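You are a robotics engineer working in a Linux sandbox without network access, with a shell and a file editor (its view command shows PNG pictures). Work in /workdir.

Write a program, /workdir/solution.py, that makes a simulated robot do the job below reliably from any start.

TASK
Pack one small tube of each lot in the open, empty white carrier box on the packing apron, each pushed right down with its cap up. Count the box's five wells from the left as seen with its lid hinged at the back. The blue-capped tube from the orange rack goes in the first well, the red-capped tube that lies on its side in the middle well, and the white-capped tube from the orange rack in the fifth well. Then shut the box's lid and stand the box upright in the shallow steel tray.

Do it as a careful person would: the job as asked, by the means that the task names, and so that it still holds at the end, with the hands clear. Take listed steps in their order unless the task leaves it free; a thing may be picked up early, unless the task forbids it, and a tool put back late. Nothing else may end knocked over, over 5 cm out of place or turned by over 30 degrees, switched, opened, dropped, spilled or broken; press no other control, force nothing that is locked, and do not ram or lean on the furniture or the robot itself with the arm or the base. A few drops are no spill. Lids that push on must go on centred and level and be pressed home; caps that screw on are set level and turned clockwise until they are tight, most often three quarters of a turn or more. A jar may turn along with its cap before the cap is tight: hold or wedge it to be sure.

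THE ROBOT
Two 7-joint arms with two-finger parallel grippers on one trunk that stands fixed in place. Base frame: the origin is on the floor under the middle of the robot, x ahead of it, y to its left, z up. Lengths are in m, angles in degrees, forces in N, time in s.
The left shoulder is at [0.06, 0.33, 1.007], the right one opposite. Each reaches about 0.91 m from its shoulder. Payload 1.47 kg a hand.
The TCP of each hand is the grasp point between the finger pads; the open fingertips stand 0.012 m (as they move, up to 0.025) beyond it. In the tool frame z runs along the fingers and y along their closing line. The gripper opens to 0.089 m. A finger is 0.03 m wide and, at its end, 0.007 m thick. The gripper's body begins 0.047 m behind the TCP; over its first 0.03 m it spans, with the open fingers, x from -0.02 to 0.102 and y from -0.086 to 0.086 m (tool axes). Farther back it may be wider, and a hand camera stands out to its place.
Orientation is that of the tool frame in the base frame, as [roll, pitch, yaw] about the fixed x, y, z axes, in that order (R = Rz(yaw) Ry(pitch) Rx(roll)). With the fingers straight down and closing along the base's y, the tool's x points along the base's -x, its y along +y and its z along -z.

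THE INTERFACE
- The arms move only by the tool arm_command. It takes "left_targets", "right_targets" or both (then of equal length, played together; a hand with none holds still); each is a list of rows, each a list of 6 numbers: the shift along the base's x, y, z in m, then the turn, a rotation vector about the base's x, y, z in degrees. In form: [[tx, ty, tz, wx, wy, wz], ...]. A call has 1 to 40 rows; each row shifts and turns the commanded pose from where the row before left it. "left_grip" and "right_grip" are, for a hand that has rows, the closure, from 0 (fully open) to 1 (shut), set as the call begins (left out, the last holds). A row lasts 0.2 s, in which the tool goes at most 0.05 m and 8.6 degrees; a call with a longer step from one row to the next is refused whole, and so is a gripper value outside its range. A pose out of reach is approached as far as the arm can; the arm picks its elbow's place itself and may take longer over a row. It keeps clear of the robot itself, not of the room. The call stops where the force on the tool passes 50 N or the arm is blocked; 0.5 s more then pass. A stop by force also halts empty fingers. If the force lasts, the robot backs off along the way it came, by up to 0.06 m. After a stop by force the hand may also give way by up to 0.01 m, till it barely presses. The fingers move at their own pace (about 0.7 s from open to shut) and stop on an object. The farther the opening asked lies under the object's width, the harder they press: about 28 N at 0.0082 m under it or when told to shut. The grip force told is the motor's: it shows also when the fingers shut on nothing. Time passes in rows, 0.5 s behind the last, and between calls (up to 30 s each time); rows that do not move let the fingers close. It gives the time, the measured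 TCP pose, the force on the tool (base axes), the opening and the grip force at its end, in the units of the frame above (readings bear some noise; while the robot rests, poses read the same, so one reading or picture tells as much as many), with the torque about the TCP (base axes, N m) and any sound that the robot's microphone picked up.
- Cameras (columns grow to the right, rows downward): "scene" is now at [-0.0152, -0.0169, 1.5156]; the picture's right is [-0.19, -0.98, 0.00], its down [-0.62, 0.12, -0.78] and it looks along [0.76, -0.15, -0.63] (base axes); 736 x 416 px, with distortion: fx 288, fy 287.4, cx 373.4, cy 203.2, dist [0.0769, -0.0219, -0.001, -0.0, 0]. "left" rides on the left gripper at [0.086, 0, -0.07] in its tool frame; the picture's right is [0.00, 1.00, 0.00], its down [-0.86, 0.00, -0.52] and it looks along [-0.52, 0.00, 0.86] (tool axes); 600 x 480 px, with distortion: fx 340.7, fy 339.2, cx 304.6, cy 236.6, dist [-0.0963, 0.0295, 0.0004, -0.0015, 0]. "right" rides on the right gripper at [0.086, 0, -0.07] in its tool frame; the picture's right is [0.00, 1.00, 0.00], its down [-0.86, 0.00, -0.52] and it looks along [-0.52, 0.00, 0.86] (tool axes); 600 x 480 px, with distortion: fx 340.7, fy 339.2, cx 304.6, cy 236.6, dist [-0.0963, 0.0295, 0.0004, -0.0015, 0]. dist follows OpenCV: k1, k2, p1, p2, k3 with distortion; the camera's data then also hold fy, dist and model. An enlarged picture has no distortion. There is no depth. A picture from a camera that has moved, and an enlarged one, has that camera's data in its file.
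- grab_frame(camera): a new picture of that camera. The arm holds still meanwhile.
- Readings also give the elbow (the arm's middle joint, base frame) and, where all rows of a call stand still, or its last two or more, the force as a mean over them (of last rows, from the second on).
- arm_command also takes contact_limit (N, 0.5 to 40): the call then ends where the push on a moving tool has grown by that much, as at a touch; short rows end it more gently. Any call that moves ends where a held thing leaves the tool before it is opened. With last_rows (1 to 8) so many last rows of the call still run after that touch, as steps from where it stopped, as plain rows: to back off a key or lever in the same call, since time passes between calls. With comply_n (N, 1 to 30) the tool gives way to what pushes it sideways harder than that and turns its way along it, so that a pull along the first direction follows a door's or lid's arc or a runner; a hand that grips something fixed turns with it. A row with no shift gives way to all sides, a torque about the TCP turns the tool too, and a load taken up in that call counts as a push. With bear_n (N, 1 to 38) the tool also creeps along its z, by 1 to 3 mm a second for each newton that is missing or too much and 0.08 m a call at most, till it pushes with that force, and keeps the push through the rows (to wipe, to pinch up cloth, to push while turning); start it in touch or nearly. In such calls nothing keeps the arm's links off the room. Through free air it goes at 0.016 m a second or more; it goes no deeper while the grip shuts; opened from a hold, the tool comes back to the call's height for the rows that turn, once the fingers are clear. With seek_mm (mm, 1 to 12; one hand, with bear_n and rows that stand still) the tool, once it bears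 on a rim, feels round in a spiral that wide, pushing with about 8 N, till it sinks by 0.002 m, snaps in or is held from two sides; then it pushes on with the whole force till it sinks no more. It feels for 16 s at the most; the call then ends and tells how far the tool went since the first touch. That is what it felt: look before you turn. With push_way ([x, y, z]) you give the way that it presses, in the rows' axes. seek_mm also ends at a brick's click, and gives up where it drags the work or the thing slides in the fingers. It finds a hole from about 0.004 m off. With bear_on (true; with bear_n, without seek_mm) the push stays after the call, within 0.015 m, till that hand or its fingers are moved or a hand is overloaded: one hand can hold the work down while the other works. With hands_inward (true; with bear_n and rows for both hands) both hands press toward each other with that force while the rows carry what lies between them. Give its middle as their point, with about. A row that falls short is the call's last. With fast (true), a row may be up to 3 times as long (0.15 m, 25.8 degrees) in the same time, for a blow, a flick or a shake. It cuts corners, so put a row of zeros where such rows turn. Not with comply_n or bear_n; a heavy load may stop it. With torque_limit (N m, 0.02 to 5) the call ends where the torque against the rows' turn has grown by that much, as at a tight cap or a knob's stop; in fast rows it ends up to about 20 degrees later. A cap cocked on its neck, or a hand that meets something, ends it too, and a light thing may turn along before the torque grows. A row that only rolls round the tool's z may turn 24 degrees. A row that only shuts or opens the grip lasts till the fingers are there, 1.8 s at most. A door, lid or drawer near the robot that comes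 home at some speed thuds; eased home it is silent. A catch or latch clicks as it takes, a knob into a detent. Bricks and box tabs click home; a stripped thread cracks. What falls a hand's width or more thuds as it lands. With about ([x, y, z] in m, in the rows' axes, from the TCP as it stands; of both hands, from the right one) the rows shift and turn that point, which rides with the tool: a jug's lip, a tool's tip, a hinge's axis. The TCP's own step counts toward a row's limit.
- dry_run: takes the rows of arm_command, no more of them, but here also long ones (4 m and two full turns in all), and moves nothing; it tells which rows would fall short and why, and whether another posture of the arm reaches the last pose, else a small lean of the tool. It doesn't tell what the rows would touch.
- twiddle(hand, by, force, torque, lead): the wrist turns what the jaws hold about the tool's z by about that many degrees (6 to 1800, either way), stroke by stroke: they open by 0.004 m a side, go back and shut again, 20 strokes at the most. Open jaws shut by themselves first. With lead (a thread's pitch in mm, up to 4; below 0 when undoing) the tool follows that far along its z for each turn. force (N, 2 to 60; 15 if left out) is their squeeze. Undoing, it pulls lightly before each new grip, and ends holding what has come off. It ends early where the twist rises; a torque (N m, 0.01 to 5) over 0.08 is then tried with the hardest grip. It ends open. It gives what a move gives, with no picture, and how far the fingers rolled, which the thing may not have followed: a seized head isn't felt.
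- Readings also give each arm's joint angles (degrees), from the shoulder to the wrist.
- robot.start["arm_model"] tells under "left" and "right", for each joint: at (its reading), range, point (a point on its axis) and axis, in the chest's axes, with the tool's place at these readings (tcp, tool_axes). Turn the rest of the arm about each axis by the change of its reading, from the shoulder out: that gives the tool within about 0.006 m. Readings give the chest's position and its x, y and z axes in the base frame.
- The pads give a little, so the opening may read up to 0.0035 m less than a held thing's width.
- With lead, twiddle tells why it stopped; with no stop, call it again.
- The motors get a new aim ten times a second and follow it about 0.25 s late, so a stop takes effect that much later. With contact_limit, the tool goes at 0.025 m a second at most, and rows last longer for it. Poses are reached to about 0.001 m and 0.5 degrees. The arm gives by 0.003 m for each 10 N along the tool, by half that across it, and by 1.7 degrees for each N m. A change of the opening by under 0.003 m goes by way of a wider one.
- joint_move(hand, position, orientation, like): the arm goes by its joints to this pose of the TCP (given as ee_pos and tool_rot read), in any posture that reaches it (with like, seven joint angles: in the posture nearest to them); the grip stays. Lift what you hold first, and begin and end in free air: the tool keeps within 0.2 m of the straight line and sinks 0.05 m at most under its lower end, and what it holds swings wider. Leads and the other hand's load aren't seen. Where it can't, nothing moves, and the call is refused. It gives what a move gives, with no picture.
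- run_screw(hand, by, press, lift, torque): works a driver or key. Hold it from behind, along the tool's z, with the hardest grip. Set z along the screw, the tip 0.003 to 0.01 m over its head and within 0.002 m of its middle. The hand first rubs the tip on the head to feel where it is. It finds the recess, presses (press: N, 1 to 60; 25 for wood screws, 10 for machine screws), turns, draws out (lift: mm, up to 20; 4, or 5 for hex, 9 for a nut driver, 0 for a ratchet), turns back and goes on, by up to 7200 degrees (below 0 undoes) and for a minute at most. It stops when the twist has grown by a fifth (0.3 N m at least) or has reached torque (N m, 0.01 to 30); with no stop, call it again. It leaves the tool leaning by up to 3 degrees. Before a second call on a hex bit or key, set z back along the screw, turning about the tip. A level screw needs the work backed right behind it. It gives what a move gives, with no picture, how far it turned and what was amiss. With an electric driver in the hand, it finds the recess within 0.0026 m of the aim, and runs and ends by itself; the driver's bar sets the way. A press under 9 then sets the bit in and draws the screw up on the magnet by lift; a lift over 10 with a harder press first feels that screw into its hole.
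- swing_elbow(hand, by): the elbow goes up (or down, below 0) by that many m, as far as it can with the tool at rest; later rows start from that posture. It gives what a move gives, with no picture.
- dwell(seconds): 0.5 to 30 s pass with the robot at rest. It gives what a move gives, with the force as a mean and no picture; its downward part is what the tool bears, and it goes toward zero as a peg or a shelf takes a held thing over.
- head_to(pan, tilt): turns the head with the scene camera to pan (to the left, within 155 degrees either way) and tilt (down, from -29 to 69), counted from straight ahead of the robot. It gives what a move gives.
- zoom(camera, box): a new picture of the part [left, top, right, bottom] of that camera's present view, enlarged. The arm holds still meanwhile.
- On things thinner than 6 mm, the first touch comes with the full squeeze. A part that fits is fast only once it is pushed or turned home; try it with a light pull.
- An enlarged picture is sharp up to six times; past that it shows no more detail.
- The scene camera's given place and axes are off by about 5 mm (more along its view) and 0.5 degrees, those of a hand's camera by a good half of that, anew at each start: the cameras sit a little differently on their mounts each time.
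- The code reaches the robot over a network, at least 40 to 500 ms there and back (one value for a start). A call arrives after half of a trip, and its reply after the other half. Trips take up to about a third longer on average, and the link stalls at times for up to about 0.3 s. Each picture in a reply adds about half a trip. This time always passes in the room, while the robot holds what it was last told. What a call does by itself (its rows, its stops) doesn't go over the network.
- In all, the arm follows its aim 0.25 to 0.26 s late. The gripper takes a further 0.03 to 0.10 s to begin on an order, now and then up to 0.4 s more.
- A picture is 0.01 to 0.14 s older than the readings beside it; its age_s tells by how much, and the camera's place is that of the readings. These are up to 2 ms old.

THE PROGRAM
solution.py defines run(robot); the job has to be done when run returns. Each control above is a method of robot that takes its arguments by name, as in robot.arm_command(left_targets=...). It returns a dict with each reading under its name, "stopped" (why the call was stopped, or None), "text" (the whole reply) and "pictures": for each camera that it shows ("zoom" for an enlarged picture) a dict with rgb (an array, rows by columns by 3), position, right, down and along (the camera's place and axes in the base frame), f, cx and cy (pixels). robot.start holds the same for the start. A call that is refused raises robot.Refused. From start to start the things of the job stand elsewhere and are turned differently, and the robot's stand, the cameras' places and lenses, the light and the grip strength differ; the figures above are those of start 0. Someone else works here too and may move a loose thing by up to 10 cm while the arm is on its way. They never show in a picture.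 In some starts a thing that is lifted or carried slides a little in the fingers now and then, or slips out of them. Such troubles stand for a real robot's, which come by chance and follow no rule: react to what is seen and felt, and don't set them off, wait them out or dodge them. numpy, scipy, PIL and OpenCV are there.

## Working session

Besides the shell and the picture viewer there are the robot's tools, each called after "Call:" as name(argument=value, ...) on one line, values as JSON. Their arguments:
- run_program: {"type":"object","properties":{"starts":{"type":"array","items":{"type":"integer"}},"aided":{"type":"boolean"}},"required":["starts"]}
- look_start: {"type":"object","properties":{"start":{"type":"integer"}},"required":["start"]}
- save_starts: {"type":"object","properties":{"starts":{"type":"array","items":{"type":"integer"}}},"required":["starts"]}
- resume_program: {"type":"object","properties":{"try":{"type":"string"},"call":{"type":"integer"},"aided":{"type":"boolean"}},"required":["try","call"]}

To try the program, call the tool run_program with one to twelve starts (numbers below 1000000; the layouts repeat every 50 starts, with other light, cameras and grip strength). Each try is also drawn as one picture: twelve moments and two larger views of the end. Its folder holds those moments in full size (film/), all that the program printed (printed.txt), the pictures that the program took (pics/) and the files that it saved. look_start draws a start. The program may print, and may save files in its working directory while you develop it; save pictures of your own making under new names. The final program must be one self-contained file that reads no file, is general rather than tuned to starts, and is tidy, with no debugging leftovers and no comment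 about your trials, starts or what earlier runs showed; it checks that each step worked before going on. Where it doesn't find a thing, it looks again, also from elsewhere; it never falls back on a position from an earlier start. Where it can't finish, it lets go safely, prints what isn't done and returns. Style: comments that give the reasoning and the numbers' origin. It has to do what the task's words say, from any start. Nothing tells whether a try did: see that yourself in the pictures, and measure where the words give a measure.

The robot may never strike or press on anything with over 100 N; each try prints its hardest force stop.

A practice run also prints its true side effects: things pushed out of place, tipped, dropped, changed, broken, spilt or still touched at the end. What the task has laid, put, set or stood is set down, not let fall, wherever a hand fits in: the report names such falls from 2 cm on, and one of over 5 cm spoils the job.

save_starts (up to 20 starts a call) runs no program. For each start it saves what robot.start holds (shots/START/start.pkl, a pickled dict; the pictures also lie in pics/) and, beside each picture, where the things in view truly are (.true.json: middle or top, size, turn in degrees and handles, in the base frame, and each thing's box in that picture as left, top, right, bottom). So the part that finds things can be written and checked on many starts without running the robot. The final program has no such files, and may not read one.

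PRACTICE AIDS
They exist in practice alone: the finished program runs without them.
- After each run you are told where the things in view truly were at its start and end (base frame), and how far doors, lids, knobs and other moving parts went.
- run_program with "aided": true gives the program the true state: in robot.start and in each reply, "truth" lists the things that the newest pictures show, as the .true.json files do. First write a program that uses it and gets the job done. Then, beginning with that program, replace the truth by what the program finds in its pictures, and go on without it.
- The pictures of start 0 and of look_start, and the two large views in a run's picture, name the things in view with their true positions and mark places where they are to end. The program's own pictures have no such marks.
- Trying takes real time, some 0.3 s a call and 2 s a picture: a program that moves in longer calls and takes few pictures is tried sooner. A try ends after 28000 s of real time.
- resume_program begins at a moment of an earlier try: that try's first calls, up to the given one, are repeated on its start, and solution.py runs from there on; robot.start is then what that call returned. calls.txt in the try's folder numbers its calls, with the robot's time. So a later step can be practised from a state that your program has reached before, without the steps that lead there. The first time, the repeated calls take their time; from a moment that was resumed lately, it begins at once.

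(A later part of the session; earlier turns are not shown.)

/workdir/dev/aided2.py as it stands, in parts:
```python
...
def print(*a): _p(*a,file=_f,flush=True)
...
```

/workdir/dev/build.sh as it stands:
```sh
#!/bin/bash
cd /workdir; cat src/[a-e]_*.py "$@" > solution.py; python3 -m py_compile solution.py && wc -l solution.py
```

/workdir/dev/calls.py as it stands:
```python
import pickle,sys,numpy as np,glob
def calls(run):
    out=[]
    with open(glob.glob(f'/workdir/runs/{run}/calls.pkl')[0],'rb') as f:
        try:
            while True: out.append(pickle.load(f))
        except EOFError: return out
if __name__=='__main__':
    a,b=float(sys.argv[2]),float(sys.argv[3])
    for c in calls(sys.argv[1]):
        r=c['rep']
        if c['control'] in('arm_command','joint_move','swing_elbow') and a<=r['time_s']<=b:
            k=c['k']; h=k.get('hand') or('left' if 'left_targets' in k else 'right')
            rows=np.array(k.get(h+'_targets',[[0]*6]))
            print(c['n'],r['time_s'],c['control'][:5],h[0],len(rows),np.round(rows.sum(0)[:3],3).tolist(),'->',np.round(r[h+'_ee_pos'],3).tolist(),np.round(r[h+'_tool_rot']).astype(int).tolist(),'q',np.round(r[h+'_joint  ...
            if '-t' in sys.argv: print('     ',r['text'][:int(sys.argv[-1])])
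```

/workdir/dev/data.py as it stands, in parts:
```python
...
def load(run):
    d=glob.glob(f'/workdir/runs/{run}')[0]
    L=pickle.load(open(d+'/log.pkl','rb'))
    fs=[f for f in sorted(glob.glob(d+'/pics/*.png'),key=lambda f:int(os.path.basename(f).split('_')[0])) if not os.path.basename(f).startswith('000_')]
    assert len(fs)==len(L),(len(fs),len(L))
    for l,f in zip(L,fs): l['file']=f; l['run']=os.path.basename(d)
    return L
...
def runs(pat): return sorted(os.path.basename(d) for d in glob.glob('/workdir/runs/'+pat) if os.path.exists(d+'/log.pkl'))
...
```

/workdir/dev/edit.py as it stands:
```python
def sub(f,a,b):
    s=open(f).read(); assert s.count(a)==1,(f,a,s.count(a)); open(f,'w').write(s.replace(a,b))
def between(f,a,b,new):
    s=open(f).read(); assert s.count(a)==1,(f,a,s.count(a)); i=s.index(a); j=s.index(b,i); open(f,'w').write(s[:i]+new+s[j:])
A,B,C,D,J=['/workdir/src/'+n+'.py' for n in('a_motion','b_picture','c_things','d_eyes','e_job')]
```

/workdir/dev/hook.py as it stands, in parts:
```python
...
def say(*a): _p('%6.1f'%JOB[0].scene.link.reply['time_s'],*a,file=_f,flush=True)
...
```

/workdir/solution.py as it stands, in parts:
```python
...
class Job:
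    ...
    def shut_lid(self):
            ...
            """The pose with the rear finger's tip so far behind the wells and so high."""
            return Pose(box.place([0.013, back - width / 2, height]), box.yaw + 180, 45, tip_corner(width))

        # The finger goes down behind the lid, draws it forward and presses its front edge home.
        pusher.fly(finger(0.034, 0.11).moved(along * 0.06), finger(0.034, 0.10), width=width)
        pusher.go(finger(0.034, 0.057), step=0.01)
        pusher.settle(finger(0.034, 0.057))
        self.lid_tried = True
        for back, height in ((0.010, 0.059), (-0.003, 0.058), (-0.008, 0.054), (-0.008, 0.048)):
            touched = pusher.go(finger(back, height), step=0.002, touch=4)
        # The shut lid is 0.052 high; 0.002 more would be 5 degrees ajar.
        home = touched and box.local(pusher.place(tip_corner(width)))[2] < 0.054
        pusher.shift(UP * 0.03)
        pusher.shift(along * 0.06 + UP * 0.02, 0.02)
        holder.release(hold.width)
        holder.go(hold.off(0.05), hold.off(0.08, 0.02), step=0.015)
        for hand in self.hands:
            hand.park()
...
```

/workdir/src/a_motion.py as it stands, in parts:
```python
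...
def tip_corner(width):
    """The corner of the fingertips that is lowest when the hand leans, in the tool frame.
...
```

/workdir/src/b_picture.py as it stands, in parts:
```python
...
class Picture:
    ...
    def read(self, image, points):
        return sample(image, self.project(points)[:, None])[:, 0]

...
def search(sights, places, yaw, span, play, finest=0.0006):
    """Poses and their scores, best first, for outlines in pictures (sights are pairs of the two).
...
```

```bash
cd /workdir; cat > /tmp/lid.py <<'EOF'
exec(open('/workdir/dev/lab.py').read())
import re
out=[]
for r in runs('02[4-9]*')+runs('03*'):
    try: S=open(f'/workdir/runs/{r}/say.txt').read()
    except Exception: continue
    tb=re.findall(r'table (0\.\d+)',S); m=re.search(r'([\d.]+) SHUT_LID',S)
    if not tb or not m or not os.path.exists(f'/workdir/runs/{r}/calls.pkl'): continue
    t0=float(m[1]); f=open(f'/workdir/runs/{r}/calls.pkl','rb'); cs=[]
    while True:
        try: c=pickle.load(f)
        except Exception: break
        if c['rep'].get('time_s',0)>t0 and 'right_targets' in c['k'] and 'contact_limit' in c['k']: cs.append(c)
    if len(cs)<4: continue
    c=cs[3]; rep=c['rep']; R=Rotation.from_euler('xyz',rep['right_tool_rot'],degrees=True).as_matrix()
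    z=(rep['right_ee_pos']+R@tip_corner(0.05))[2]
    snd=[i for i,x in enumerate(cs[:4]) if 'click' in x['rep']['text']]
    out.append((round(1000*(z-float(tb[0])),1),round(1000*(z-0.82),1),r,''.join('T' if x['rep']['stopped'] else '-' for x in cs[:4]),rep['right_contact_force'][2],snd))
out.sort()
for o in out[:6]+out[-6:]+[o for o in out if o[2].startswith('035')]: print(*o)
print(len(out))
EOF
python3 /tmp/lid.py; sed -n '294,306p' runs/032_start21/calls.txt | tr '\n' '|'; echo; grep -n SHUT_LID runs/035_start21/say.txt;  t=$(grep SHUT_LID runs/035_start21/say.txt | awk '{print int($1)}'); python3 dev/calls.py 035_start21 $((t+14)) $((t+32)) | cut -c1-175
```

```text
51.8 52.2 026_start58 ---T 0.9 []
52.0 52.4 029_start100 ---T 2.0 []
52.1 52.2 024_start12 ---T 2.6 []
52.1 52.3 024_start14 ---T 1.0 []
52.1 52.5 026_start53 ---T 1.1 []
52.2 52.4 025_start14 ---T 1.4 []
52.8 52.6 028_start55 ---T 1.5 []
52.8 52.6 029_start64 ---T 0.8 []
52.8 52.6 029_start66 ---T 0.3 []
52.8 52.6 030_start101 ---T 0.0 []
52.8 52.7 028_start57 ---T 1.9 []
53.0 52.7 030_start106 ---T 2.0 []
52.4 52.7 035_start32 ---T 2.1 []
52.5 52.4 035_start21 ---T 1.9 []
46
294 500.1 s arm_command|295 501.0 s arm_command|296 501.8 s arm_command|297 502.6 s arm_command|298 503.4 s arm_command|299 506.6 s arm_command|300 508.6 s arm_command|301 510.8 s arm_command|302 512.0 s arm_command|303 513.4 s arm_command|304 514.9 s arm_command|305 515.9 s arm_command|306 518.0 s arm_command|
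134: 412.7 SHUT_LID
290 429.5 arm_c r 15 [0.191, 0.44, -0.104] -> [0.69, -0.022, 0.947] [180, -45, 90] q [11, 40, 4, 75, 47, 62, -98] el [0.28, -0.28, 1.2] 
291 431.9 arm_c r 5 [0.002, 0.002, -0.043] -> [0.692, -0.018, 0.903] [-180, -45, 90] q [12, 43, 5, 76, 48, 58, -100] el [0.29, -0.27, 1.18] 
292 432.7 arm_c r 1 [-0.0, -0.001, 0.0] -> [0.692, -0.019, 0.903] [-180, -45, 90] q [12, 43, 5, 76, 48, 58, -100] el [0.29, -0.28, 1.19] 
293 433.5 arm_c r 1 [-0.0, -0.001, 0.0] -> [0.692, -0.02, 0.904] [-180, -45, 90] q [11, 43, 5, 76, 48, 58, -100] el [0.29, -0.28, 1.19] 
294 434.3 arm_c r 1 [-0.0, 0.0, 0.0] -> [0.691, -0.02, 0.903] [-180, -45, 90] q [11, 43, 5, 76, 48, 58, -100] el [0.29, -0.28, 1.19] 
295 437.4 arm_c r 12 [-0.024, 0.0, 0.002] -> [0.668, -0.018, 0.906] [180, -45, 90] q [11, 38, 6, 84, 50, 56, -103] el [0.28, -0.28, 1.21] 
296 439.4 arm_c r 7 [-0.013, -0.001, -0.002] -> [0.654, -0.02, 0.904] [-180, -45, 90] q [11, 36, 7, 88, 50, 55, -104] el [0.27, -0.28, 1.21] 
297 440.6 arm_c r 3 [-0.004, 0.001, -0.003] -> [0.65, -0.02, 0.902] [-180, -45, 90] q [11, 35, 7, 89, 51, 54, -104] el [0.27, -0.28, 1.22] 
298 442.1 arm_c r 4 [-0.0, 0.001, -0.007] -> [0.65, -0.019, 0.899] [180, -45, 90] q [11, 35, 7, 90, 51, 53, -105] el [0.27, -0.28, 1.22] stopped in row 4 (right hand): the for
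299 443.3 arm_c r 3 [0.0, 0.0, 0.03] -> [0.65, -0.02, 0.929] [180, -45, 90] q [11, 33, 7, 89, 50, 55, -102] el [0.26, -0.29, 1.23] 
```

```bash
cd /workdir; python3 - <<'EOF'
s=open('/tmp/lid.py').read().split("    snd=")[0]+'''    out.append((len(c['k']['right_targets']),(rep['stopped'] or 'none')[:17]))
import collections; print(collections.Counter(out))
'''
exec(s)
EOF
```

```text
Counter({(3, 'stopped in row 3 '): 23, (4, 'stopped in row 4 '): 22, (4, 'stopped in row 3 '): 1})
```

```bash
cd /workdir; cat > /tmp/e7.py <<'EOF'
exec(open('/workdir/dev/edit.py').read())
sub(J,'''        for back, height in ((0.010, 0.059), (-0.003, 0.058), (-0.008, 0.054), (-0.008, 0.048)):
''','''        # The last aim lies well under the shut lid, as the arm gives and follows late.
        for back, height in ((0.010, 0.059), (-0.003, 0.058), (-0.008, 0.054), (-0.008, 0.046)):
''')
EOF
python3 /tmp/e7.py; awk 'length>120{print FILENAME": "FNR}' src/*.py; timeout 300 python3 dev/mock.py 0 3; dev/build.sh; cp solution.py dev/final_v2.py; diff dev/final_v1.py solution.py; grep -n -i "hook\|truth\|pickle\|trial\|debug\|open(" solution.py
```

```text
3 ok, 0 failed
1703 solution.py
551,552c551,558
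<         """The colour at these points, relative to the apron's."""
<         return np.median(self.read(self.colours, points), axis=0) - self.hand.steel
---
>         """The colour at these points, relative to the apron's.
> 
>         A channel near 255 is cut off and reads too low, which would tint a white cap. So it
>         counts as no darker than the others.
>         """
>         seen = np.median(self.read(self.colours, points), axis=0)
>         relative = seen - self.hand.steel
>         return np.where(seen > np.log(250 + 12), relative.max(), relative)
1580c1586,1587
<         for back, height in ((0.010, 0.059), (-0.003, 0.058), (-0.008, 0.054), (-0.008, 0.048)):
---
>         # The last aim lies well under the shut lid, as the arm gives and follows late.
>         for back, height in ((0.010, 0.059), (-0.003, 0.058), (-0.008, 0.054), (-0.008, 0.046)):
```

Call:
run_program(starts=[35,36,37,38,39])

```text
start 35: the program ran to its end; ended at 415 s after 270 calls; force stops 0; side effects: none; picture: runs/036_start35/film.png
truly, at the start (base frame, m): small tube middle [0.707, -0.186, 0.846], turned -90.0 degrees; first well of the carrier box in dial pocket 4 top [0.616, 0.076, 0.822], turned -159.0 degrees; racked small tube middle [0.707, -0.108, 0.846], turned -90.0 degrees; last well of the carrier box in dial pocket 4 top [0.56, 0.054, 0.822], turned -159.0 degrees; red-capped old-lot tube middle [0.603, 0.003, 0.826], turned 0.0 degrees; middle well of the carrier box in dial pocket 4 top [0.588, 0.065, 0.822], turned -159.0 degrees; box lid middle [0.594, 0.049, 0.883], turned to 120.0 degrees (shut 0.0, open 115.0); carrier box middle [0.588, 0.065, 0.845], turned -159.0 degrees; steel tray middle [0.563, -0.135, 0.828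], turned 154.0 degrees
truly, at the end (base frame, m): small tube middle [0.591, -0.151, 0.849], turned 127.0 degrees; first well of the carrier box in dial pocket 4 top [0.59, -0.151, 0.826], turned 153.0 degrees; racked small tube middle [0.536, -0.124, 0.849], turned 136.0 degrees; last well of the carrier box in dial pocket 4 top [0.536, -0.124, 0.826], turned 153.0 degrees; red-capped old-lot tube middle [0.562, -0.137, 0.849], turned -132.0 degrees; middle well of the carrier box in dial pocket 4 top [0.563, -0.137, 0.826], turned 153.0 degrees; box lid middle [0.564, -0.135, 0.875], turned to 0.0 degrees (shut 0.0, open 115.0); carrier box middle [0.563, -0.137, 0.849], turned 153.0 degrees; steel tray middle [0.563, -0.135, 0.828], turned 154.0 degrees; print button middle [0.713, -0.565, 0.9], slid to -0.0 (shut 0.0, open 0.004); index button middle [0.746, 0.463, 0.895], slid to -0.0 (shut 0.0, open 0.004); check button middle [0.746, 0.398, 0.895], slid to -0.0 (shut 0.0, open 0.004); reset button middle [0.746, 0.527, 0.895], slid to -0.0 (shut 0.0, open 0.004); emergency stop button middle [0.75, 0.591, 0.916], slid to 0.0 (shut 0.0, open 0.007); label printer middle [0.751, -0.535, 0.857], turned -90.0 degrees; printer lid middle [0.791, -0.535, 0.902], turned to -0.0 degrees (shut 0.0, open 105.0)
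truly, parts that move: box lid turns from 0 (shut) to 115 (open) degrees: 120 at the start, -0 to 120.3 on the way, 0 at the end; check button slides from 0 (shut) to 4 (open) mm: -0 at the start, -0 to -0 on the way, -0 at the end; top drawer slides from 0 (shut) to 340 (open) mm: 0 at the start, 0 to 0 on the way, 0 at the end; check scale tare button slides from 0 (shut) to 2 (open) mm: -0 at the start, -0 to -0 on the way, -0 at the end; print button slides from 0 (shut) to 4 (open) mm: -0 at the start, -0 to -0 on the way, -0 at the end; printer lid turns from 0 (shut) to 105 (open) degrees: -0 at the start, -0 to -0 on the way, -0 at the end; box lid turns from 0 (shut) to 115 (open) degrees: 120 at the start, 120 to 120 on the way, 120 at the end; box lid turns from 0 (shut) to 115 (open) degrees: -0 at the start, -0 to -0 on the way, -0 at the end
Done: the three tubes are packed, and the shut box stands in the tray.

start 36: the program ran to its end; ended at 515 s after 261 calls; force stops 0; side effects: none; picture: runs/036_start36/film.png
truly, at the start (base frame, m): small tube middle [0.707, -0.136, 0.846], turned -90.0 degrees; first well of the carrier box in dial pocket 4 top [0.612, 0.172, 0.822], turned 135.0 degrees; racked small tube middle [0.707, -0.058, 0.846], turned -90.0 degrees; last well of the carrier box in dial pocket 4 top [0.57, 0.214, 0.822], turned 135.0 degrees; red-capped old-lot tube middle [0.603, 0.053, 0.826], turned 0.0 degrees; middle well of the carrier box in dial pocket 4 top [0.591, 0.193, 0.822], turned 135.0 degrees; box lid middle [0.579, 0.181, 0.883], turned to 120.0 degrees (shut 0.0, open 115.0); carrier box middle [0.591, 0.193, 0.845], turned 135.0 degrees; steel tray middle [0.484, -0.26, 0.828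], turned 62.0 degrees; print button middle [0.713, -0.515, 0.9], slid to -0.0 (shut 0.0, open 0.004); label printer cord middle [0.745, -0.623, 0.831]; label printer middle [0.751, -0.485, 0.857], turned -90.0 degrees; reject bin middle [0.665, -0.81, 0.855], turned -94.0 degrees; printer lid middle [0.791, -0.485, 0.902], turned to -0.0 degrees (shut 0.0, open 105.0)
truly, at the end (base frame, m): small tube middle [0.495, -0.232, 0.849], turned -138.0 degrees; first well of the carrier box in dial pocket 4 top [0.496, -0.232, 0.826], turned -118.0 degrees; racked small tube middle [0.467, -0.285, 0.849], turned -133.0 degrees; last well of the carrier box in dial pocket 4 top [0.468, -0.285, 0.826], turned -118.0 degrees; red-capped old-lot tube middle [0.482, -0.259, 0.849], turned -43.0 degrees; middle well of the carrier box in dial pocket 4 top [0.482, -0.258, 0.826], turned -118.0 degrees; box lid middle [0.48, -0.257, 0.875], turned to 0.1 degrees (shut 0.0, open 115.0); carrier box middle [0.482, -0.258, 0.849], turned -118.0 degrees; steel tray middle [0.484, -0.26, 0.828], turned 62.0 degrees; print button middle [0.713, -0.515, 0.9], slid to -0.0 (shut 0.0, open 0.004); check button middle [0.746, 0.448, 0.895], slid to -0.0 (shut 0.0, open 0.004); index button middle [0.746, 0.513, 0.895], slid to -0.0 (shut 0.0, open 0.004); reset button middle [0.746, 0.577, 0.895], slid to -0.0 (shut 0.0, open 0.004); label printer middle [0.751, -0.485, 0.857], turned -90.0 degrees; printer lid middle [0.791, -0.485, 0.902], turned to -0.0 degrees (shut 0.0, open 105.0); emergency stop button middle [0.75, 0.641, 0.916], slid to 0.0 (shut 0.0, open 0.007)
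truly, parts that move: box lid turns from 0 (shut) to 115 (open) degrees: 120 at the start, -0 to 120.3 on the way, 0.1 at the end; print button slides from 0 (shut) to 4 (open) mm: -0 at the start, -0 to -0 on the way, -0 at the end; printer lid turns from 0 (shut) to 105 (open) degrees: -0 at the start, -0 to -0 on the way, -0 at the end; check button slides from 0 (shut) to 4 (open) mm: -0 at the start, -0 to -0 on the way, -0 at the end; top drawer slides from 0 (shut) to 340 (open) mm: 0 at the start, 0 to 0 on the way, 0 at the end; check scale tare button slides from 0 (shut) to 2 (open) mm: -0 at the start, -0 to -0 on the way, -0 at the end; gauge needle turns from 0 (shut) to 270 (open) degrees: 162 at the start, 162 to 162 on the way, 162 at the end; emergency stop button slides from 0 (shut) to 7 (open) mm: 0 at the start, 0 to 0 on the way, 0 at the end
Done: the three tubes are packed, and the shut box stands in the tray.

start 37: the program ran to its end; ended at 441 s after 295 calls; force stops 1, the hardest at 50 N; side effects: none; picture: runs/036_start37/film.png
truly, at the start (base frame, m): small tube middle [0.707, -0.236, 0.846], turned -90.0 degrees; first well of the carrier box in dial pocket 4 top [0.616, 0.091, 0.822], turned 175.0 degrees; racked small tube middle [0.707, -0.158, 0.846], turned -90.0 degrees; last well of the carrier box in dial pocket 4 top [0.556, 0.097, 0.822], turned 175.0 degrees; red-capped old-lot tube middle [0.603, -0.047, 0.826], turned 0.0 degrees; middle well of the carrier box in dial pocket 4 top [0.586, 0.094, 0.822], turned 175.0 degrees; box lid middle [0.584, 0.077, 0.883], turned to 120.0 degrees (shut 0.0, open 115.0); carrier box middle [0.586, 0.094, 0.845], turned 175.0 degrees; steel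 tray middle [0.493, -0.077, 0.828], turned 109.0 degrees; print button middle [0.713, -0.615, 0.9], slid to -0.0 (shut 0.0, open 0.004); label printer cord middle [0.746, -0.722, 0.831]; label printer middle [0.751, -0.585, 0.857], turned -90.0 degrees; reject bin middle [0.665, -0.91, 0.855], turned -94.0 degrees; printer lid middle [0.791, -0.585, 0.902], turned to -0.0 degrees (shut 0.0, open 105.0); label printer plug middle [0.802, -0.777, 0.872], turned -90.0 degrees; check button middle [0.745, 0.349, 0.895], slid to -0.0 (shut 0.0, open 0.004)
truly, at the end (base frame, m): small tube middle [0.484, -0.051, 0.849], turned -94.0 degrees; first well of the carrier box in dial pocket 4 top [0.484, -0.05, 0.826], turned -70.0 degrees; racked small tube middle [0.505, -0.107, 0.849], turned -95.0 degrees; last well of the carrier box in dial pocket 4 top [0.504, -0.107, 0.826], turned -70.0 degrees; red-capped old-lot tube middle [0.495, -0.078, 0.849], turned 3.0 degrees; middle well of the carrier box in dial pocket 4 top [0.494, -0.079, 0.826], turned -70.0 degrees; box lid middle [0.492, -0.079, 0.875], turned to 0.0 degrees (shut 0.0, open 115.0); carrier box middle [0.494, -0.079, 0.849], turned -70.0 degrees; steel tray middle [0.493, -0.077, 0.828], turned 109.0 degrees; reset button middle [0.745, 0.477, 0.895], slid to -0.0 (shut 0.0, open 0.004); index button middle [0.745, 0.413, 0.895], slid to -0.0 (shut 0.0, open 0.004); emergency stop button middle [0.75, 0.541, 0.916], slid to 0.0 (shut 0.0, open 0.007); print button middle [0.713, -0.615, 0.9], slid to -0.0 (shut 0.0, open 0.004); check button middle [0.745, 0.349, 0.895], slid to -0.0 (shut 0.0, open 0.004); label printer middle [0.751, -0.585, 0.857], turned -90.0 degrees; printer lid middle [0.791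, -0.585, 0.902], turned to -0.0 degrees (shut 0.0, open 105.0)
truly, parts that move: box lid turns from 0 (shut) to 115 (open) degrees: 120 at the start, -0 to 120.3 on the way, 0 at the end; print button slides from 0 (shut) to 4 (open) mm: -0 at the start, -0 to -0 on the way, -0 at the end; printer lid turns from 0 (shut) to 105 (open) degrees: -0 at the start, -0 to -0 on the way, -0 at the end; check button slides from 0 (shut) to 4 (open) mm: -0 at the start, -0 to -0 on the way, -0 at the end; index button slides from 0 (shut) to 4 (open) mm: -0 at the start, -0 to -0 on the way, -0 at the end; top drawer slides from 0 (shut) to 340 (open) mm: 0 at the start, 0 to 0 on the way, 0 at the end; gauge needle turns from 0 (shut) to 270 (open) degrees: 162 at the start, 162 to 162 on the way, 162 at the end; check scale tare button slides from 0 (shut) to 2 (open) mm: -0 at the start, -0 to -0 on the way, -0 at the end
Done: the three tubes are packed, and the shut box stands in the tray.

start 38: the program ran to its end; ended at 449 s after 307 calls; force stops 0; side effects: none; picture: runs/036_start38/film.png
truly, at the start (base frame, m): small tube middle [0.807, -0.186, 0.846], turned -90.0 degrees; first well of the carrier box in dial pocket 4 top [0.7, 0.054, 0.822], turned 73.0 degrees; racked small tube middle [0.807, -0.108, 0.846], turned -90.0 degrees; last well of the carrier box in dial pocket 4 top [0.718, 0.112, 0.822], turned 73.0 degrees; red-capped old-lot tube middle [0.703, 0.003, 0.826], turned 0.0 degrees; middle well of the carrier box in dial pocket 4 top [0.709, 0.083, 0.822], turned 73.0 degrees; box lid middle [0.693, 0.088, 0.883], turned to 120.0 degrees (shut 0.0, open 115.0); carrier box middle [0.709, 0.083, 0.845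], turned 73.0 degrees; steel tray middle [0.656, -0.309, 0.828], turned 12.0 degrees
truly, at the end (base frame, m): small tube middle [0.683, -0.304, 0.849], turned -175.0 degrees; first well of the carrier box in dial pocket 4 top [0.683, -0.303, 0.826], turned -168.0 degrees; racked small tube middle [0.624, -0.315, 0.849], turned 172.0 degrees; last well of the carrier box in dial pocket 4 top [0.625, -0.315, 0.826], turned -168.0 degrees; red-capped old-lot tube middle [0.654, -0.31, 0.849], turned -104.0 degrees; middle well of the carrier box in dial pocket 4 top [0.654, -0.309, 0.826], turned -168.0 degrees; box lid middle [0.654, -0.307, 0.875], turned to 0.0 degrees (shut 0.0, open 115.0); carrier box middle [0.654, -0.309, 0.849], turned -168.0 degrees; steel tray middle [0.656, -0.309, 0.828], turned 12.0 degrees; print button middle [0.813, -0.565, 0.9], slid to -0.0 (shut 0.0, open 0.004); index button middle [0.846, 0.463, 0.895], slid to -0.0 (shut 0.0, open 0.004); check button middle [0.846, 0.398, 0.895], slid to -0.0 (shut 0.0, open 0.004); reset button middle [0.846, 0.527, 0.895], slid to -0.0 (shut 0.0, open 0.004); emergency stop button middle [0.85, 0.591, 0.916], slid to 0.0 (shut 0.0, open 0.007); label printer middle [0.851, -0.535, 0.857], turned -90.0 degrees; printer lid middle [0.891, -0.535, 0.902], turned to -0.0 degrees (shut 0.0, open 105.0)
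truly, parts that move: box lid turns from 0 (shut) to 115 (open) degrees: 120 at the start, -0 to 120.3 on the way, 0 at the end; print button slides from 0 (shut) to 4 (open) mm: -0 at the start, -0 to -0 on the way, -0 at the end; printer lid turns from 0 (shut) to 105 (open) degrees: -0 at the start, -0 to -0 on the way, -0 at the end; box lid turns from 0 (shut) to 115 (open) degrees: 120 at the start, 120 to 120 on the way, 120 at the end; top drawer slides from 0 (shut) to 340 (open) mm: 0 at the start, 0 to 0 on the way, 0 at the end; check button slides from 0 (shut) to 4 (open) mm: -0 at the start, -0 to -0 on the way, -0 at the end; box lid turns from 0 (shut) to 115 (open) degrees: -0 at the start, -0 to -0 on the way, -0 at the end; box lid turns from 0 (shut) to 115 (open) degrees: 120 at the start, 120 to 120 on the way, 120 at the end
Done: the three tubes are packed, and the shut box stands in the tray.

start 39: the program ran to its end; ended at 507 s after 381 calls; force stops 0; side effects: none; picture: runs/036_start39/film.png
truly, at the start (base frame, m): small tube middle [0.807, -0.186, 0.846], turned -90.0 degrees; first well of the carrier box in dial pocket 4 top [0.764, 0.129, 0.822], turned 174.0 degrees; racked small tube middle [0.807, -0.108, 0.846], turned -90.0 degrees; last well of the carrier box in dial pocket 4 top [0.704, 0.135, 0.822], turned 174.0 degrees; red-capped old-lot tube middle [0.703, 0.003, 0.826], turned 0.0 degrees; middle well of the carrier box in dial pocket 4 top [0.734, 0.132, 0.822], turned 174.0 degrees; box lid middle [0.732, 0.115, 0.883], turned to 120.0 degrees (shut 0.0, open 115.0); carrier box middle [0.734, 0.132, 0.845], turned 174.0 degrees; steel tray middle [0.594, -0.02, 0.828], turned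 93.0 degrees; print button middle [0.813, -0.565, 0.9], slid to -0.0 (shut 0.0, open 0.004)
truly, at the end (base frame, m): small tube middle [0.596, 0.012, 0.849], turned -101.0 degrees; first well of the carrier box in dial pocket 4 top [0.596, 0.012, 0.826], turned -87.0 degrees; racked small tube middle [0.599, -0.049, 0.849], turned -113.0 degrees; last well of the carrier box in dial pocket 4 top [0.599, -0.048, 0.826], turned -87.0 degrees; red-capped old-lot tube middle [0.597, -0.018, 0.849], turned -13.0 degrees; middle well of the carrier box in dial pocket 4 top [0.598, -0.018, 0.826], turned -87.0 degrees; box lid middle [0.596, -0.018, 0.875], turned to 0.0 degrees (shut 0.0, open 115.0); carrier box middle [0.598, -0.018, 0.849], turned -87.0 degrees; steel tray middle [0.594, -0.02, 0.828], turned 93.0 degrees; print button middle [0.813, -0.565, 0.9], slid to -0.0 (shut 0.0, open 0.004); index button middle [0.846, 0.463, 0.895], slid to -0.0 (shut 0.0, open 0.004); check button middle [0.846, 0.398, 0.895], slid to -0.0 (shut 0.0, open 0.004); reset button middle [0.846, 0.527, 0.895], slid to -0.0 (shut 0.0, open 0.004); emergency stop button middle [0.85, 0.591, 0.916], slid to 0.0 (shut 0.0, open 0.007); label printer middle [0.851, -0.535, 0.857], turned -90.0 degrees; printer lid middle [0.891, -0.535, 0.902], turned to -0.0 degrees (shut 0.0, open 105.0)
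truly, parts that move: box lid turns from 0 (shut) to 115 (open) degrees: 120 at the start, -0 to 120.3 on the way, 0 at the end; print button slides from 0 (shut) to 4 (open) mm: -0 at the start, -0 to -0 on the way, -0 at the end; printer lid turns from 0 (shut) to 105 (open) degrees: -0 at the start, -0 to -0 on the way, -0 at the end; box lid turns from 0 (shut) to 115 (open) degrees: 120 at the start, 120 to 120 on the way, 120 at the end; check button slides from 0 (shut) to 4 (open) mm: -0 at the start, -0 to -0 on the way, -0 at the end; top drawer slides from 0 (shut) to 340 (open) mm: 0 at the start, 0 to 0 on the way, 0 at the end; index button slides from 0 (shut) to 4 (open) mm: -0 at the start, -0 to -0 on the way, -0 at the end; box lid turns from 0 (shut) to 115 (open) degrees: -0 at the start, -0 to -0 on the way, -0 at the end
Done: the three tubes are packed, and the shut box stands in the tray.
```

```bash
cd /workdir; cat runs/036_start37/printed.txt; grep -i -n "stop\|force" runs/036_start37/calls.txt | head; awk '{if($4=="joint_move") printf "%s:%s(%.1f) ", $1,$2,$2-t; t=$2}' runs/036_start37/calls.txt; echo; ls runs/036_start37/film; dev/build.sh dev/hook.py
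```

```text
Done: the three tubes are packed, and the shut box stands in the tray.
2:5.4(4.6) 4:9.4(3.2) 25:22.3(1.1) 27:25.2(2.0) 32:29.5(2.1) 63:90.2(1.9) 65:93.3(2.1) 82:126.4(2.7) 116:171.1(1.8) 132:192.5(3.2) 168:243.8(2.5) 180:260.4(2.3) 198:289.6(3.2) 234:338.6(2.7) 244:354.8(3.0) 264:391.6(2.5) 266:395.1(2.4) 271:402.1(1.4) 289:433.4(2.5) 295:440.9(1.6) 
00_0s.png
01_21s.png
02_39s.png
03_82s.png
04_101s.png
05_138s.png
06_164s.png
07_209s.png
08_246s.png
09_306s.png
10_359s.png
11_441s.png
1764 solution.py
```

Call:
run_program(starts=[37], aided=true)

```text
start 37: the program ran to its end; ended at 561 s after 389 calls; force stops 0; side effects: none; picture: runs/037_start37/film.png
truly, at the start (base frame, m): small tube middle [0.707, -0.236, 0.846], turned -90.0 degrees; first well of the carrier box in dial pocket 4 top [0.616, 0.091, 0.822], turned 175.0 degrees; racked small tube middle [0.707, -0.158, 0.846], turned -90.0 degrees; last well of the carrier box in dial pocket 4 top [0.556, 0.097, 0.822], turned 175.0 degrees; red-capped old-lot tube middle [0.603, -0.047, 0.826], turned 0.0 degrees; middle well of the carrier box in dial pocket 4 top [0.586, 0.094, 0.822], turned 175.0 degrees; box lid middle [0.584, 0.077, 0.883], turned to 120.0 degrees (shut 0.0, open 115.0); carrier box middle [0.586, 0.094, 0.845], turned 175.0 degrees; steel tray middle [0.493, -0.077, 0.828], turned 109.0 degrees; print button middle [0.713, -0.615, 0.9], slid to -0.0 (shut 0.0, open 0.004); label printer cord middle [0.746, -0.722, 0.831]; label printer middle [0.751, -0.585, 0.857], turned -90.0 degrees; reject bin middle [0.665, -0.91, 0.855], turned -94.0 degrees; printer lid middle [0.791, -0.585, 0.902], turned to -0.0 degrees (shut 0.0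, open 105.0); label printer plug middle [0.802, -0.777, 0.872], turned -90.0 degrees; check button middle [0.745, 0.349, 0.895], slid to -0.0 (shut 0.0, open 0.004)
truly, at the end (base frame, m): small tube middle [0.483, -0.049, 0.849], turned -45.0 degrees; first well of the carrier box in dial pocket 4 top [0.483, -0.049, 0.826], turned -70.0 degrees; racked small tube middle [0.503, -0.105, 0.849], turned -92.0 degrees; last well of the carrier box in dial pocket 4 top [0.503, -0.105, 0.826], turned -70.0 degrees; red-capped old-lot tube middle [0.493, -0.078, 0.849], turned 6.0 degrees; middle well of the carrier box in dial pocket 4 top [0.493, -0.077, 0.826], turned -70.0 degrees; box lid middle [0.491, -0.077, 0.875], turned to 0.0 degrees (shut 0.0, open 115.0); carrier box middle [0.493, -0.077, 0.849], turned -70.0 degrees; steel tray middle [0.493, -0.077, 0.828], turned 109.0 degrees; reset button middle [0.745, 0.477, 0.895], slid to -0.0 (shut 0.0, open 0.004); index button middle [0.745, 0.413, 0.895], slid to -0.0 (shut 0.0, open 0.004); emergency stop button middle [0.75, 0.541, 0.916], slid to 0.0 (shut 0.0, open 0.007); print button middle [0.713, -0.615, 0.9], slid to -0.0 (shut 0.0, open 0.004); check button middle [0.745, 0.349, 0.895], slid to -0.0 (shut 0.0, open 0.004); label printer middle [0.751, -0.585, 0.857], turned -90.0 degrees; printer lid middle [0.791, -0.585, 0.902], turned to -0.0 degrees (shut 0.0, open 105.0)
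truly, parts that move: box lid turns from 0 (shut) to 115 (open) degrees: 120 at the start, -0 to 120.3 on the way, 0 at the end; print button slides from 0 (shut) to 4 (open) mm: -0 at the start, -0 to -0 on the way, -0 at the end; printer lid turns from 0 (shut) to 105 (open) degrees: -0 at the start, -0 to -0 on the way, -0 at the end; check button slides from 0 (shut) to 4 (open) mm: -0 at the start, -0 to -0 on the way, -0 at the end; index button slides from 0 (shut) to 4 (open) mm: -0 at the start, -0 to -0 on the way, -0 at the end; top drawer slides from 0 (shut) to 340 (open) mm: 0 at the start, 0 to 0 on the way, 0 at the end; gauge needle turns from 0 (shut) to 270 (open) degrees: 162 at the start, 162 to 162 on the way, 162 at the end; check scale tare button slides from 0 (shut) to 2 (open) mm: -0 at the start, -0 to -0 on the way, -0 at the end
145 Trouble: the right hand lost what it held
560 Done: the three tubes are packed, and the shut box stands in the tray.
```

View /workdir/runs/036_start37/film.png

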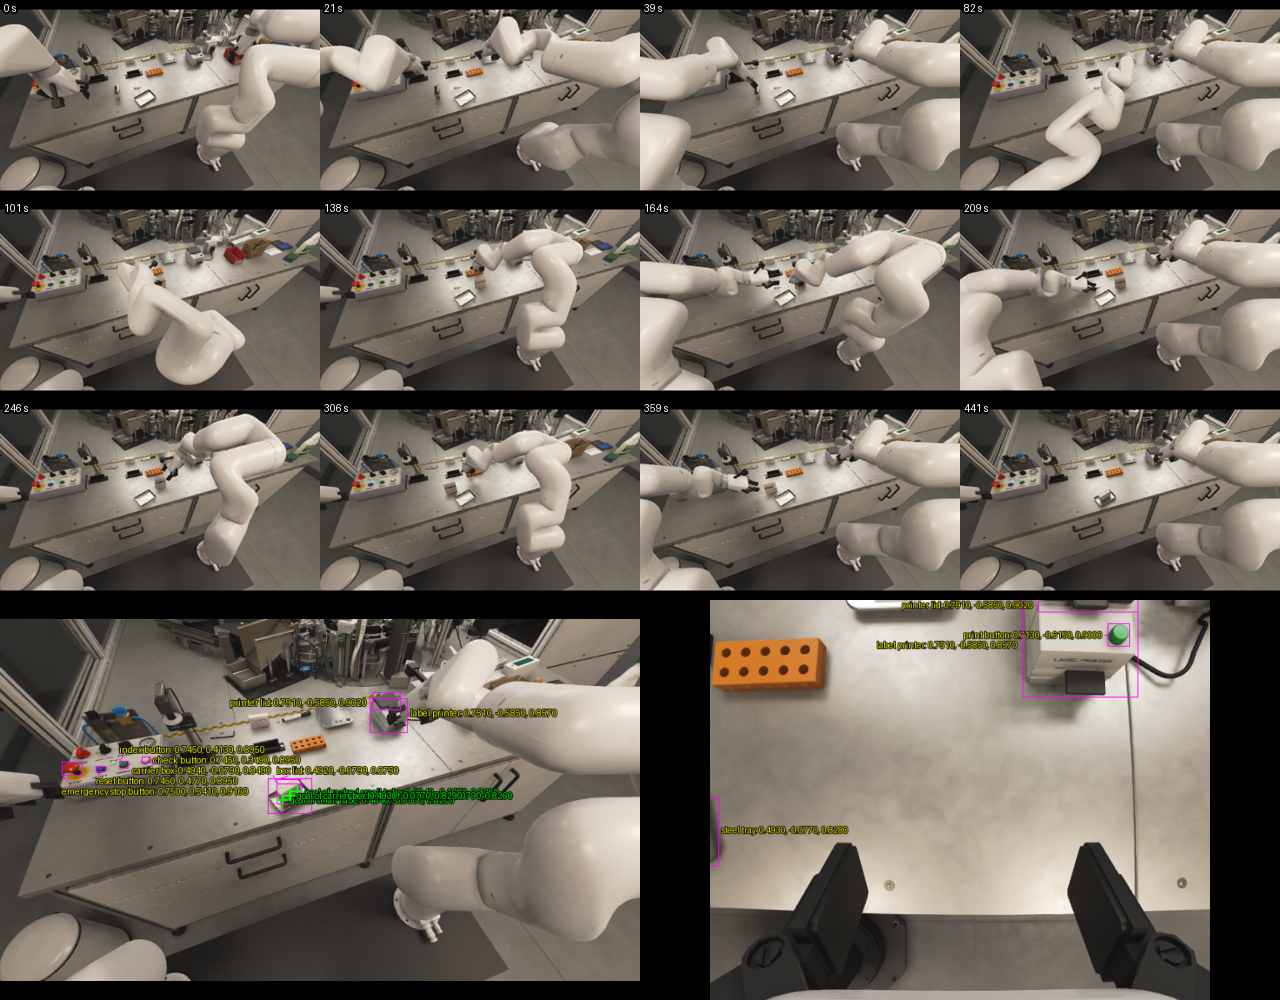

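```bash
cd /workdir; awk '{if($4=="joint_move") printf "%s:%s(%.1f) ", $1,$2,$2-t; t=$2}' runs/037_start37/calls.txt; echo; echo; awk '{printf "%s:%s%.1f ", $1,substr($4,1,1),$2-t; t=$2}' runs/036_start37/calls.txt; echo; python3 - <<'EOF'
import pickle,numpy as np
f=open('/workdir/runs/037_start37/calls.pkl','rb'); prev=None
while True:
    try: c=pickle.load(f)
    except EOFError: break
    r=c['rep']
    if c['control']=='joint_move' and prev:
        h=c['k']['hand']; print(c['n'],r['time_s'],h,np.round(prev[h+'_ee_pos'],2),np.round(prev[h+'_joint angles']).astype(int),'>',np.round(r[h+'_ee_pos'],2),np.round(r[h+'_joint angles']).astype(int),r['stopped'])
    if 'left_ee_pos' in r: prev=r
EOF
```

```text
2:5.4(4.6) 4:9.4(3.2) 25:23.7(1.1) 27:25.8(1.2) 32:30.1(2.0) 64:95.0(2.9) 81:128.9(3.1) 98:152.1(2.4) 100:155.4(2.5) 102:158.9(2.0) 133:185.7(1.1) 135:188.6(2.0) 140:194.0(3.2) 157:228.1(2.5) 193:274.9(2.3) 204:291.8(2.5) 242:347.1(3.2) 254:363.6(2.5) 272:391.6(3.1) 322:453.5(2.9) 338:474.6(3.0) 358:511.6(2.6) 360:514.9(2.2) 365:521.8(1.5) 383:553.1(2.6) 389:560.5(1.4) 

1:a0.8 2:j4.6 3:a0.8 4:j3.2 5:d1.1 6:g0.2 7:g0.3 8:z0.9 9:z0.6 10:z0.5 11:z0.4 12:z0.5 13:z0.4 14:z0.4 15:z0.5 16:z0.4 17:z0.6 18:z0.4 19:z0.3 20:z1.1 21:z1.5 22:z0.3 23:z0.3 24:a1.1 25:j1.1 26:a0.9 27:j2.0 28:d1.2 29:g0.2 30:g0.3 31:z0.5 32:j2.1 33:a1.8 34:d1.2 35:z0.2 36:a2.8 37:d1.1 38:z0.2 39:a2.3 40:d1.2 41:z0.2 42:a2.8 43:d1.2 44:z0.1 45:a2.2 46:d1.2 47:z0.2 48:a15.6 49:d1.1 50:z0.2 51:a3.9 52:a0.9 53:a1.8 54:a1.1 55:a1.2 56:a7.6 57:a1.4 58:a1.0 59:a1.9 60:d1.1 61:z0.2 62:a1.1 63:j1.9 64:a1.0 65:j2.1 66:a2.5 67:d1.2 68:z0.3 69:a3.6 70:d1.2 71:z0.1 72:a2.2 73:d1.2 74:z0.2 75:a2.7 76:d1.2 77:z0.2 78:a2.3 79:d1.2 80:z0.2 81:a10.1 82:j2.7 83:a2.6 84:d1.1 85:z0.2 86:a1.3 87:d1.1 88:z0.2 89:a2.2 90:a0.9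 91:a0.8 92:a1.3 93:a1.1 94:a1.3 95:a5.3 96:a4.1 97:a1.6 98:d1.3 99:z0.2 100:z0.2 101:a1.7 102:d1.2 103:z0.1 104:z0.3 105:a1.0 106:a0.9 107:a0.9 108:a0.9 109:a0.9 110:a0.9 111:a2.3 112:a1.0 113:a1.5 114:a1.4 115:a1.1 116:j1.8 117:a2.1 118:d1.2 119:z0.1 120:z0.4 121:a1.5 122:a0.9 123:a0.9 124:a2.1 125:a0.8 126:a0.9 127:a0.9 128:a1.0 129:a2.7 130:a1.7 131:a1.0 132:j3.2 133:a4.5 134:d1.2 135:z0.2 136:a2.5 137:d1.2 138:z0.2 139:a2.0 140:a0.9 141:a1.3 142:a2.1 143:a0.8 144:a1.4 145:a1.4 146:a5.3 147:a3.9 148:a1.5 149:d1.2 150:z0.2 151:z0.3 152:a1.6 153:d1.2 154:z0.1 155:z0.3 156:a1.0 157:a0.9 158:a0.9 159:a0.9 160:a0.8 161:a0.9 162:a0.9 163:a2.5 164:a1.0 165:a1.3 166:a1.3 167:a1.1 168:j2.5 169:a2.0 170:d1.1 171:z0.2 172:z0.4 173:a1.2 174:a2.3 175:a0.9 176:a0.9 177:a2.5 178:a1.7 179:a1.1 180:j2.3 181:a2.7 182:d1.1 183:z0.2 184:a3.9 185:a0.8 186:a0.9 187:a0.9 188:a1.9 189:a1.1 190:a0.9 191:a3.9 192:a1.7 193:a1.1 194:a1.8 195:d1.2 196:z0.1 197:a1.8 198:j3.2 199:a3.4 200:d1.2 201:z0.2 202:a2.5 203:d1.2 204:z0.1 205:a2.2 206:a0.9 207:a0.8 208:a0.9 209:a1.4 210:a1.3 211:a1.3 212:a4.7 213:a3.9 214:a1.7 215:d1.2 216:z0.2 217:z0.2 218:a1.6 219:d1.2 220:z0.2 221:z0.2 222:a1.3 223:a0.8 224:a0.9 225:a0.9 226:a0.9 227:a0.8 228:a0.9 229:a2.5 230:a1.1 231:a1.3 232:a1.3 233:a1.1 234:j2.7 235:a2.0 236:d1.1 237:z0.2 238:z0.4 239:a2.0 240:a2.2 241:a2.6 242:a1.7 243:a1.0 244:j3.0 245:a3.2 246:d1.1 247:z0.2 248:a3.8 249:a0.8 250:a1.7 251:a1.8 252:a3.4 253:a1.7 254:a0.9 255:a3.3 256:a2.1 257:a1.5 258:a1.5 259:a1.3 260:a1.4 261:a1.1 262:a2.1 263:a1.4 264:j2.5 265:a1.1 266:j2.4 267:a3.1 268:d1.2 269:z0.1 270:a1.2 271:j1.4 272:a3.6 273:d1.2 274:z0.2 275:a3.8 276:a0.9 277:a1.9 278:a1.3 279:a1.2 280:a3.4 281:d1.2 282:z0.2 283:a3.8 284:a1.1 285:a2.4 286:d1.2 287:z0.1 288:a1.3 289:j2.5 290:a3.0 291:d1.1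 292:z0.2 293:z0.4 294:a1.2 295:j1.6 
2 5.4 left [0.4  0.23 1.07] [  78  -37  -44  122  -25   87 -139] > [0.53 0.13 1.1 ] [ 32 -18  -3 128 -32  38  48] None
4 9.4 right [ 0.44 -0.67  1.03] [-23   8 -21  98   3  74 136] > [ 0.53 -0.25  1.1 ] [ 12 -27   0 138 -15  31  22] None
25 23.7 left [0.53 0.13 1.1 ] [ 32 -18  -3 128 -32  38  48] > [0.45 0.08 1.1 ] [ 41 -25   1 133 -36  46  61] None
27 25.8 right [ 0.53 -0.25  1.1 ] [ 12 -27   0 138 -15  31  22] > [ 0.45 -0.3   1.1 ] [  5 -46   1 150  -5  36   9] None
32 30.1 right [ 0.45 -0.3   1.1 ] [  5 -46   1 150  -5  37   9] > [ 0.5  -0.46  1.05] [-21 -26   1 141  22  33 -34] None
64 95.0 left [ 0.56 -0.22  0.99] [ 77  61 -63  47  36  72  39] > [0.5  0.46 1.05] [-21 -26   1 141  22  33 -34] None
81 128.9 right [ 0.57 -0.27  0.99] [-140  -18  120  108   58   86 -124] > [ 0.5  -0.46  1.05] [-21 -26   1 141  22  33 -34] None
98 152.1 right [ 0.61 -0.17  0.99] [-11   3  28 121 -20  29  33] > [ 0.5  -0.46  1.05] [-21 -26   1 141  22  33 -34] None
100 155.4 left [0.5  0.46 1.05] [-21 -26   1 141  21  33 -34] > [0.53 0.13 1.1 ] [ 29 -18  -1 128 -30  37  47] None
102 158.9 right [ 0.5  -0.46  1.05] [-21 -26   1 141  22  33 -34] > [ 0.53 -0.25  1.1 ] [ 11 -27   0 137 -15  31  22] None
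133 185.7 left [0.53 0.13 1.1 ] [ 29 -18  -1 128 -30  37  47] > [0.45 0.08 1.1 ] [ 41 -25   1 133 -36  46  61] None
135 188.6 right [ 0.53 -0.25  1.1 ] [ 11 -27   0 137 -15  31  22] > [ 0.45 -0.3   1.1 ] [  5 -46   1 150  -5  37   9] None
140 194.0 left [0.45 0.08 1.1 ] [ 41 -25   1 132 -36  47  61] > [0.5  0.46 1.05] [-21 -26   1 142  22  33 -35] None
157 228.1 right [ 0.57 -0.28  0.99] [ -54   13   46  110   37   70 -112] > [ 0.5  -0.46  1.05] [-21 -26   1 142  22  33 -35] None
193 274.9 right [ 0.5  -0.19  0.99] [  1 -20  19 144  -9  27  27] > [ 0.5  -0.46  1.05] [-21 -26   1 141  22  33 -35] None
204 291.8 left [ 0.57 -0.19  0.99] [ 55  38 -26  72  52  59 -75] > [0.5  0.46 1.05] [-21 -26   1 141  22  33 -35] None
242 347.1 left [ 0.5  -0.22  0.99] [  60   36   -4   70  -24   61 -114] > [0.5  0.46 1.05] [-21 -26   1 141  22  33 -35] None
254 363.6 right [ 0.57 -0.22  0.99] [  32   10  -36  109   43   72 -110] > [ 0.5  -0.46  1.05] [-20 -26   0 141  22  33 -35] None
272 391.6 right [0.58 0.   0.99] [ 13  32  29  73 -16  79  41] > [ 0.5  -0.46  1.05] [-20 -26   1 141  21  33 -34] None
322 453.5 right [ 0.52 -0.03  0.99] [  8   1  30 121 -30  38  59] > [ 0.5  -0.46  1.05] [-21 -26   1 141  22  33 -34] None
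338 474.6 left [ 0.58 -0.03  0.99] [ 46  22 -25  94  49  61 -90] > [0.5  0.46 1.05] [-21 -26   1 141  22  33 -35] None
358 511.6 left [0.59 0.12 0.99] [  13   16  -10  106   63   72 -116] > [0.5  0.46 1.05] [-22 -26   2 141  22  33 -35] None
360 514.9 right [ 0.55 -0.08  0.99] [  13    9   -1  112   53   60 -105] > [ 0.5  -0.46  1.05] [-21 -26   1 142  22  33 -35] None
365 521.8 right [ 0.45 -0.1   0.99] [  2 -26  30 150  32  21 -23] > [ 0.5  -0.46  1.05] [-19 -26   0 141  21  33 -34] None
383 553.1 left [ 0.49 -0.07  0.99] [ 26  13  16 101   4  53 -31] > [0.5  0.46 1.05] [-20 -26   1 142  22  32 -34] None
389 560.5 right [ 0.45 -0.1   0.99] [  4 -26  28 150  30  21 -22] > [ 0.5  -0.46  1.05] [-20 -26   0 141  22  33 -35] None
```

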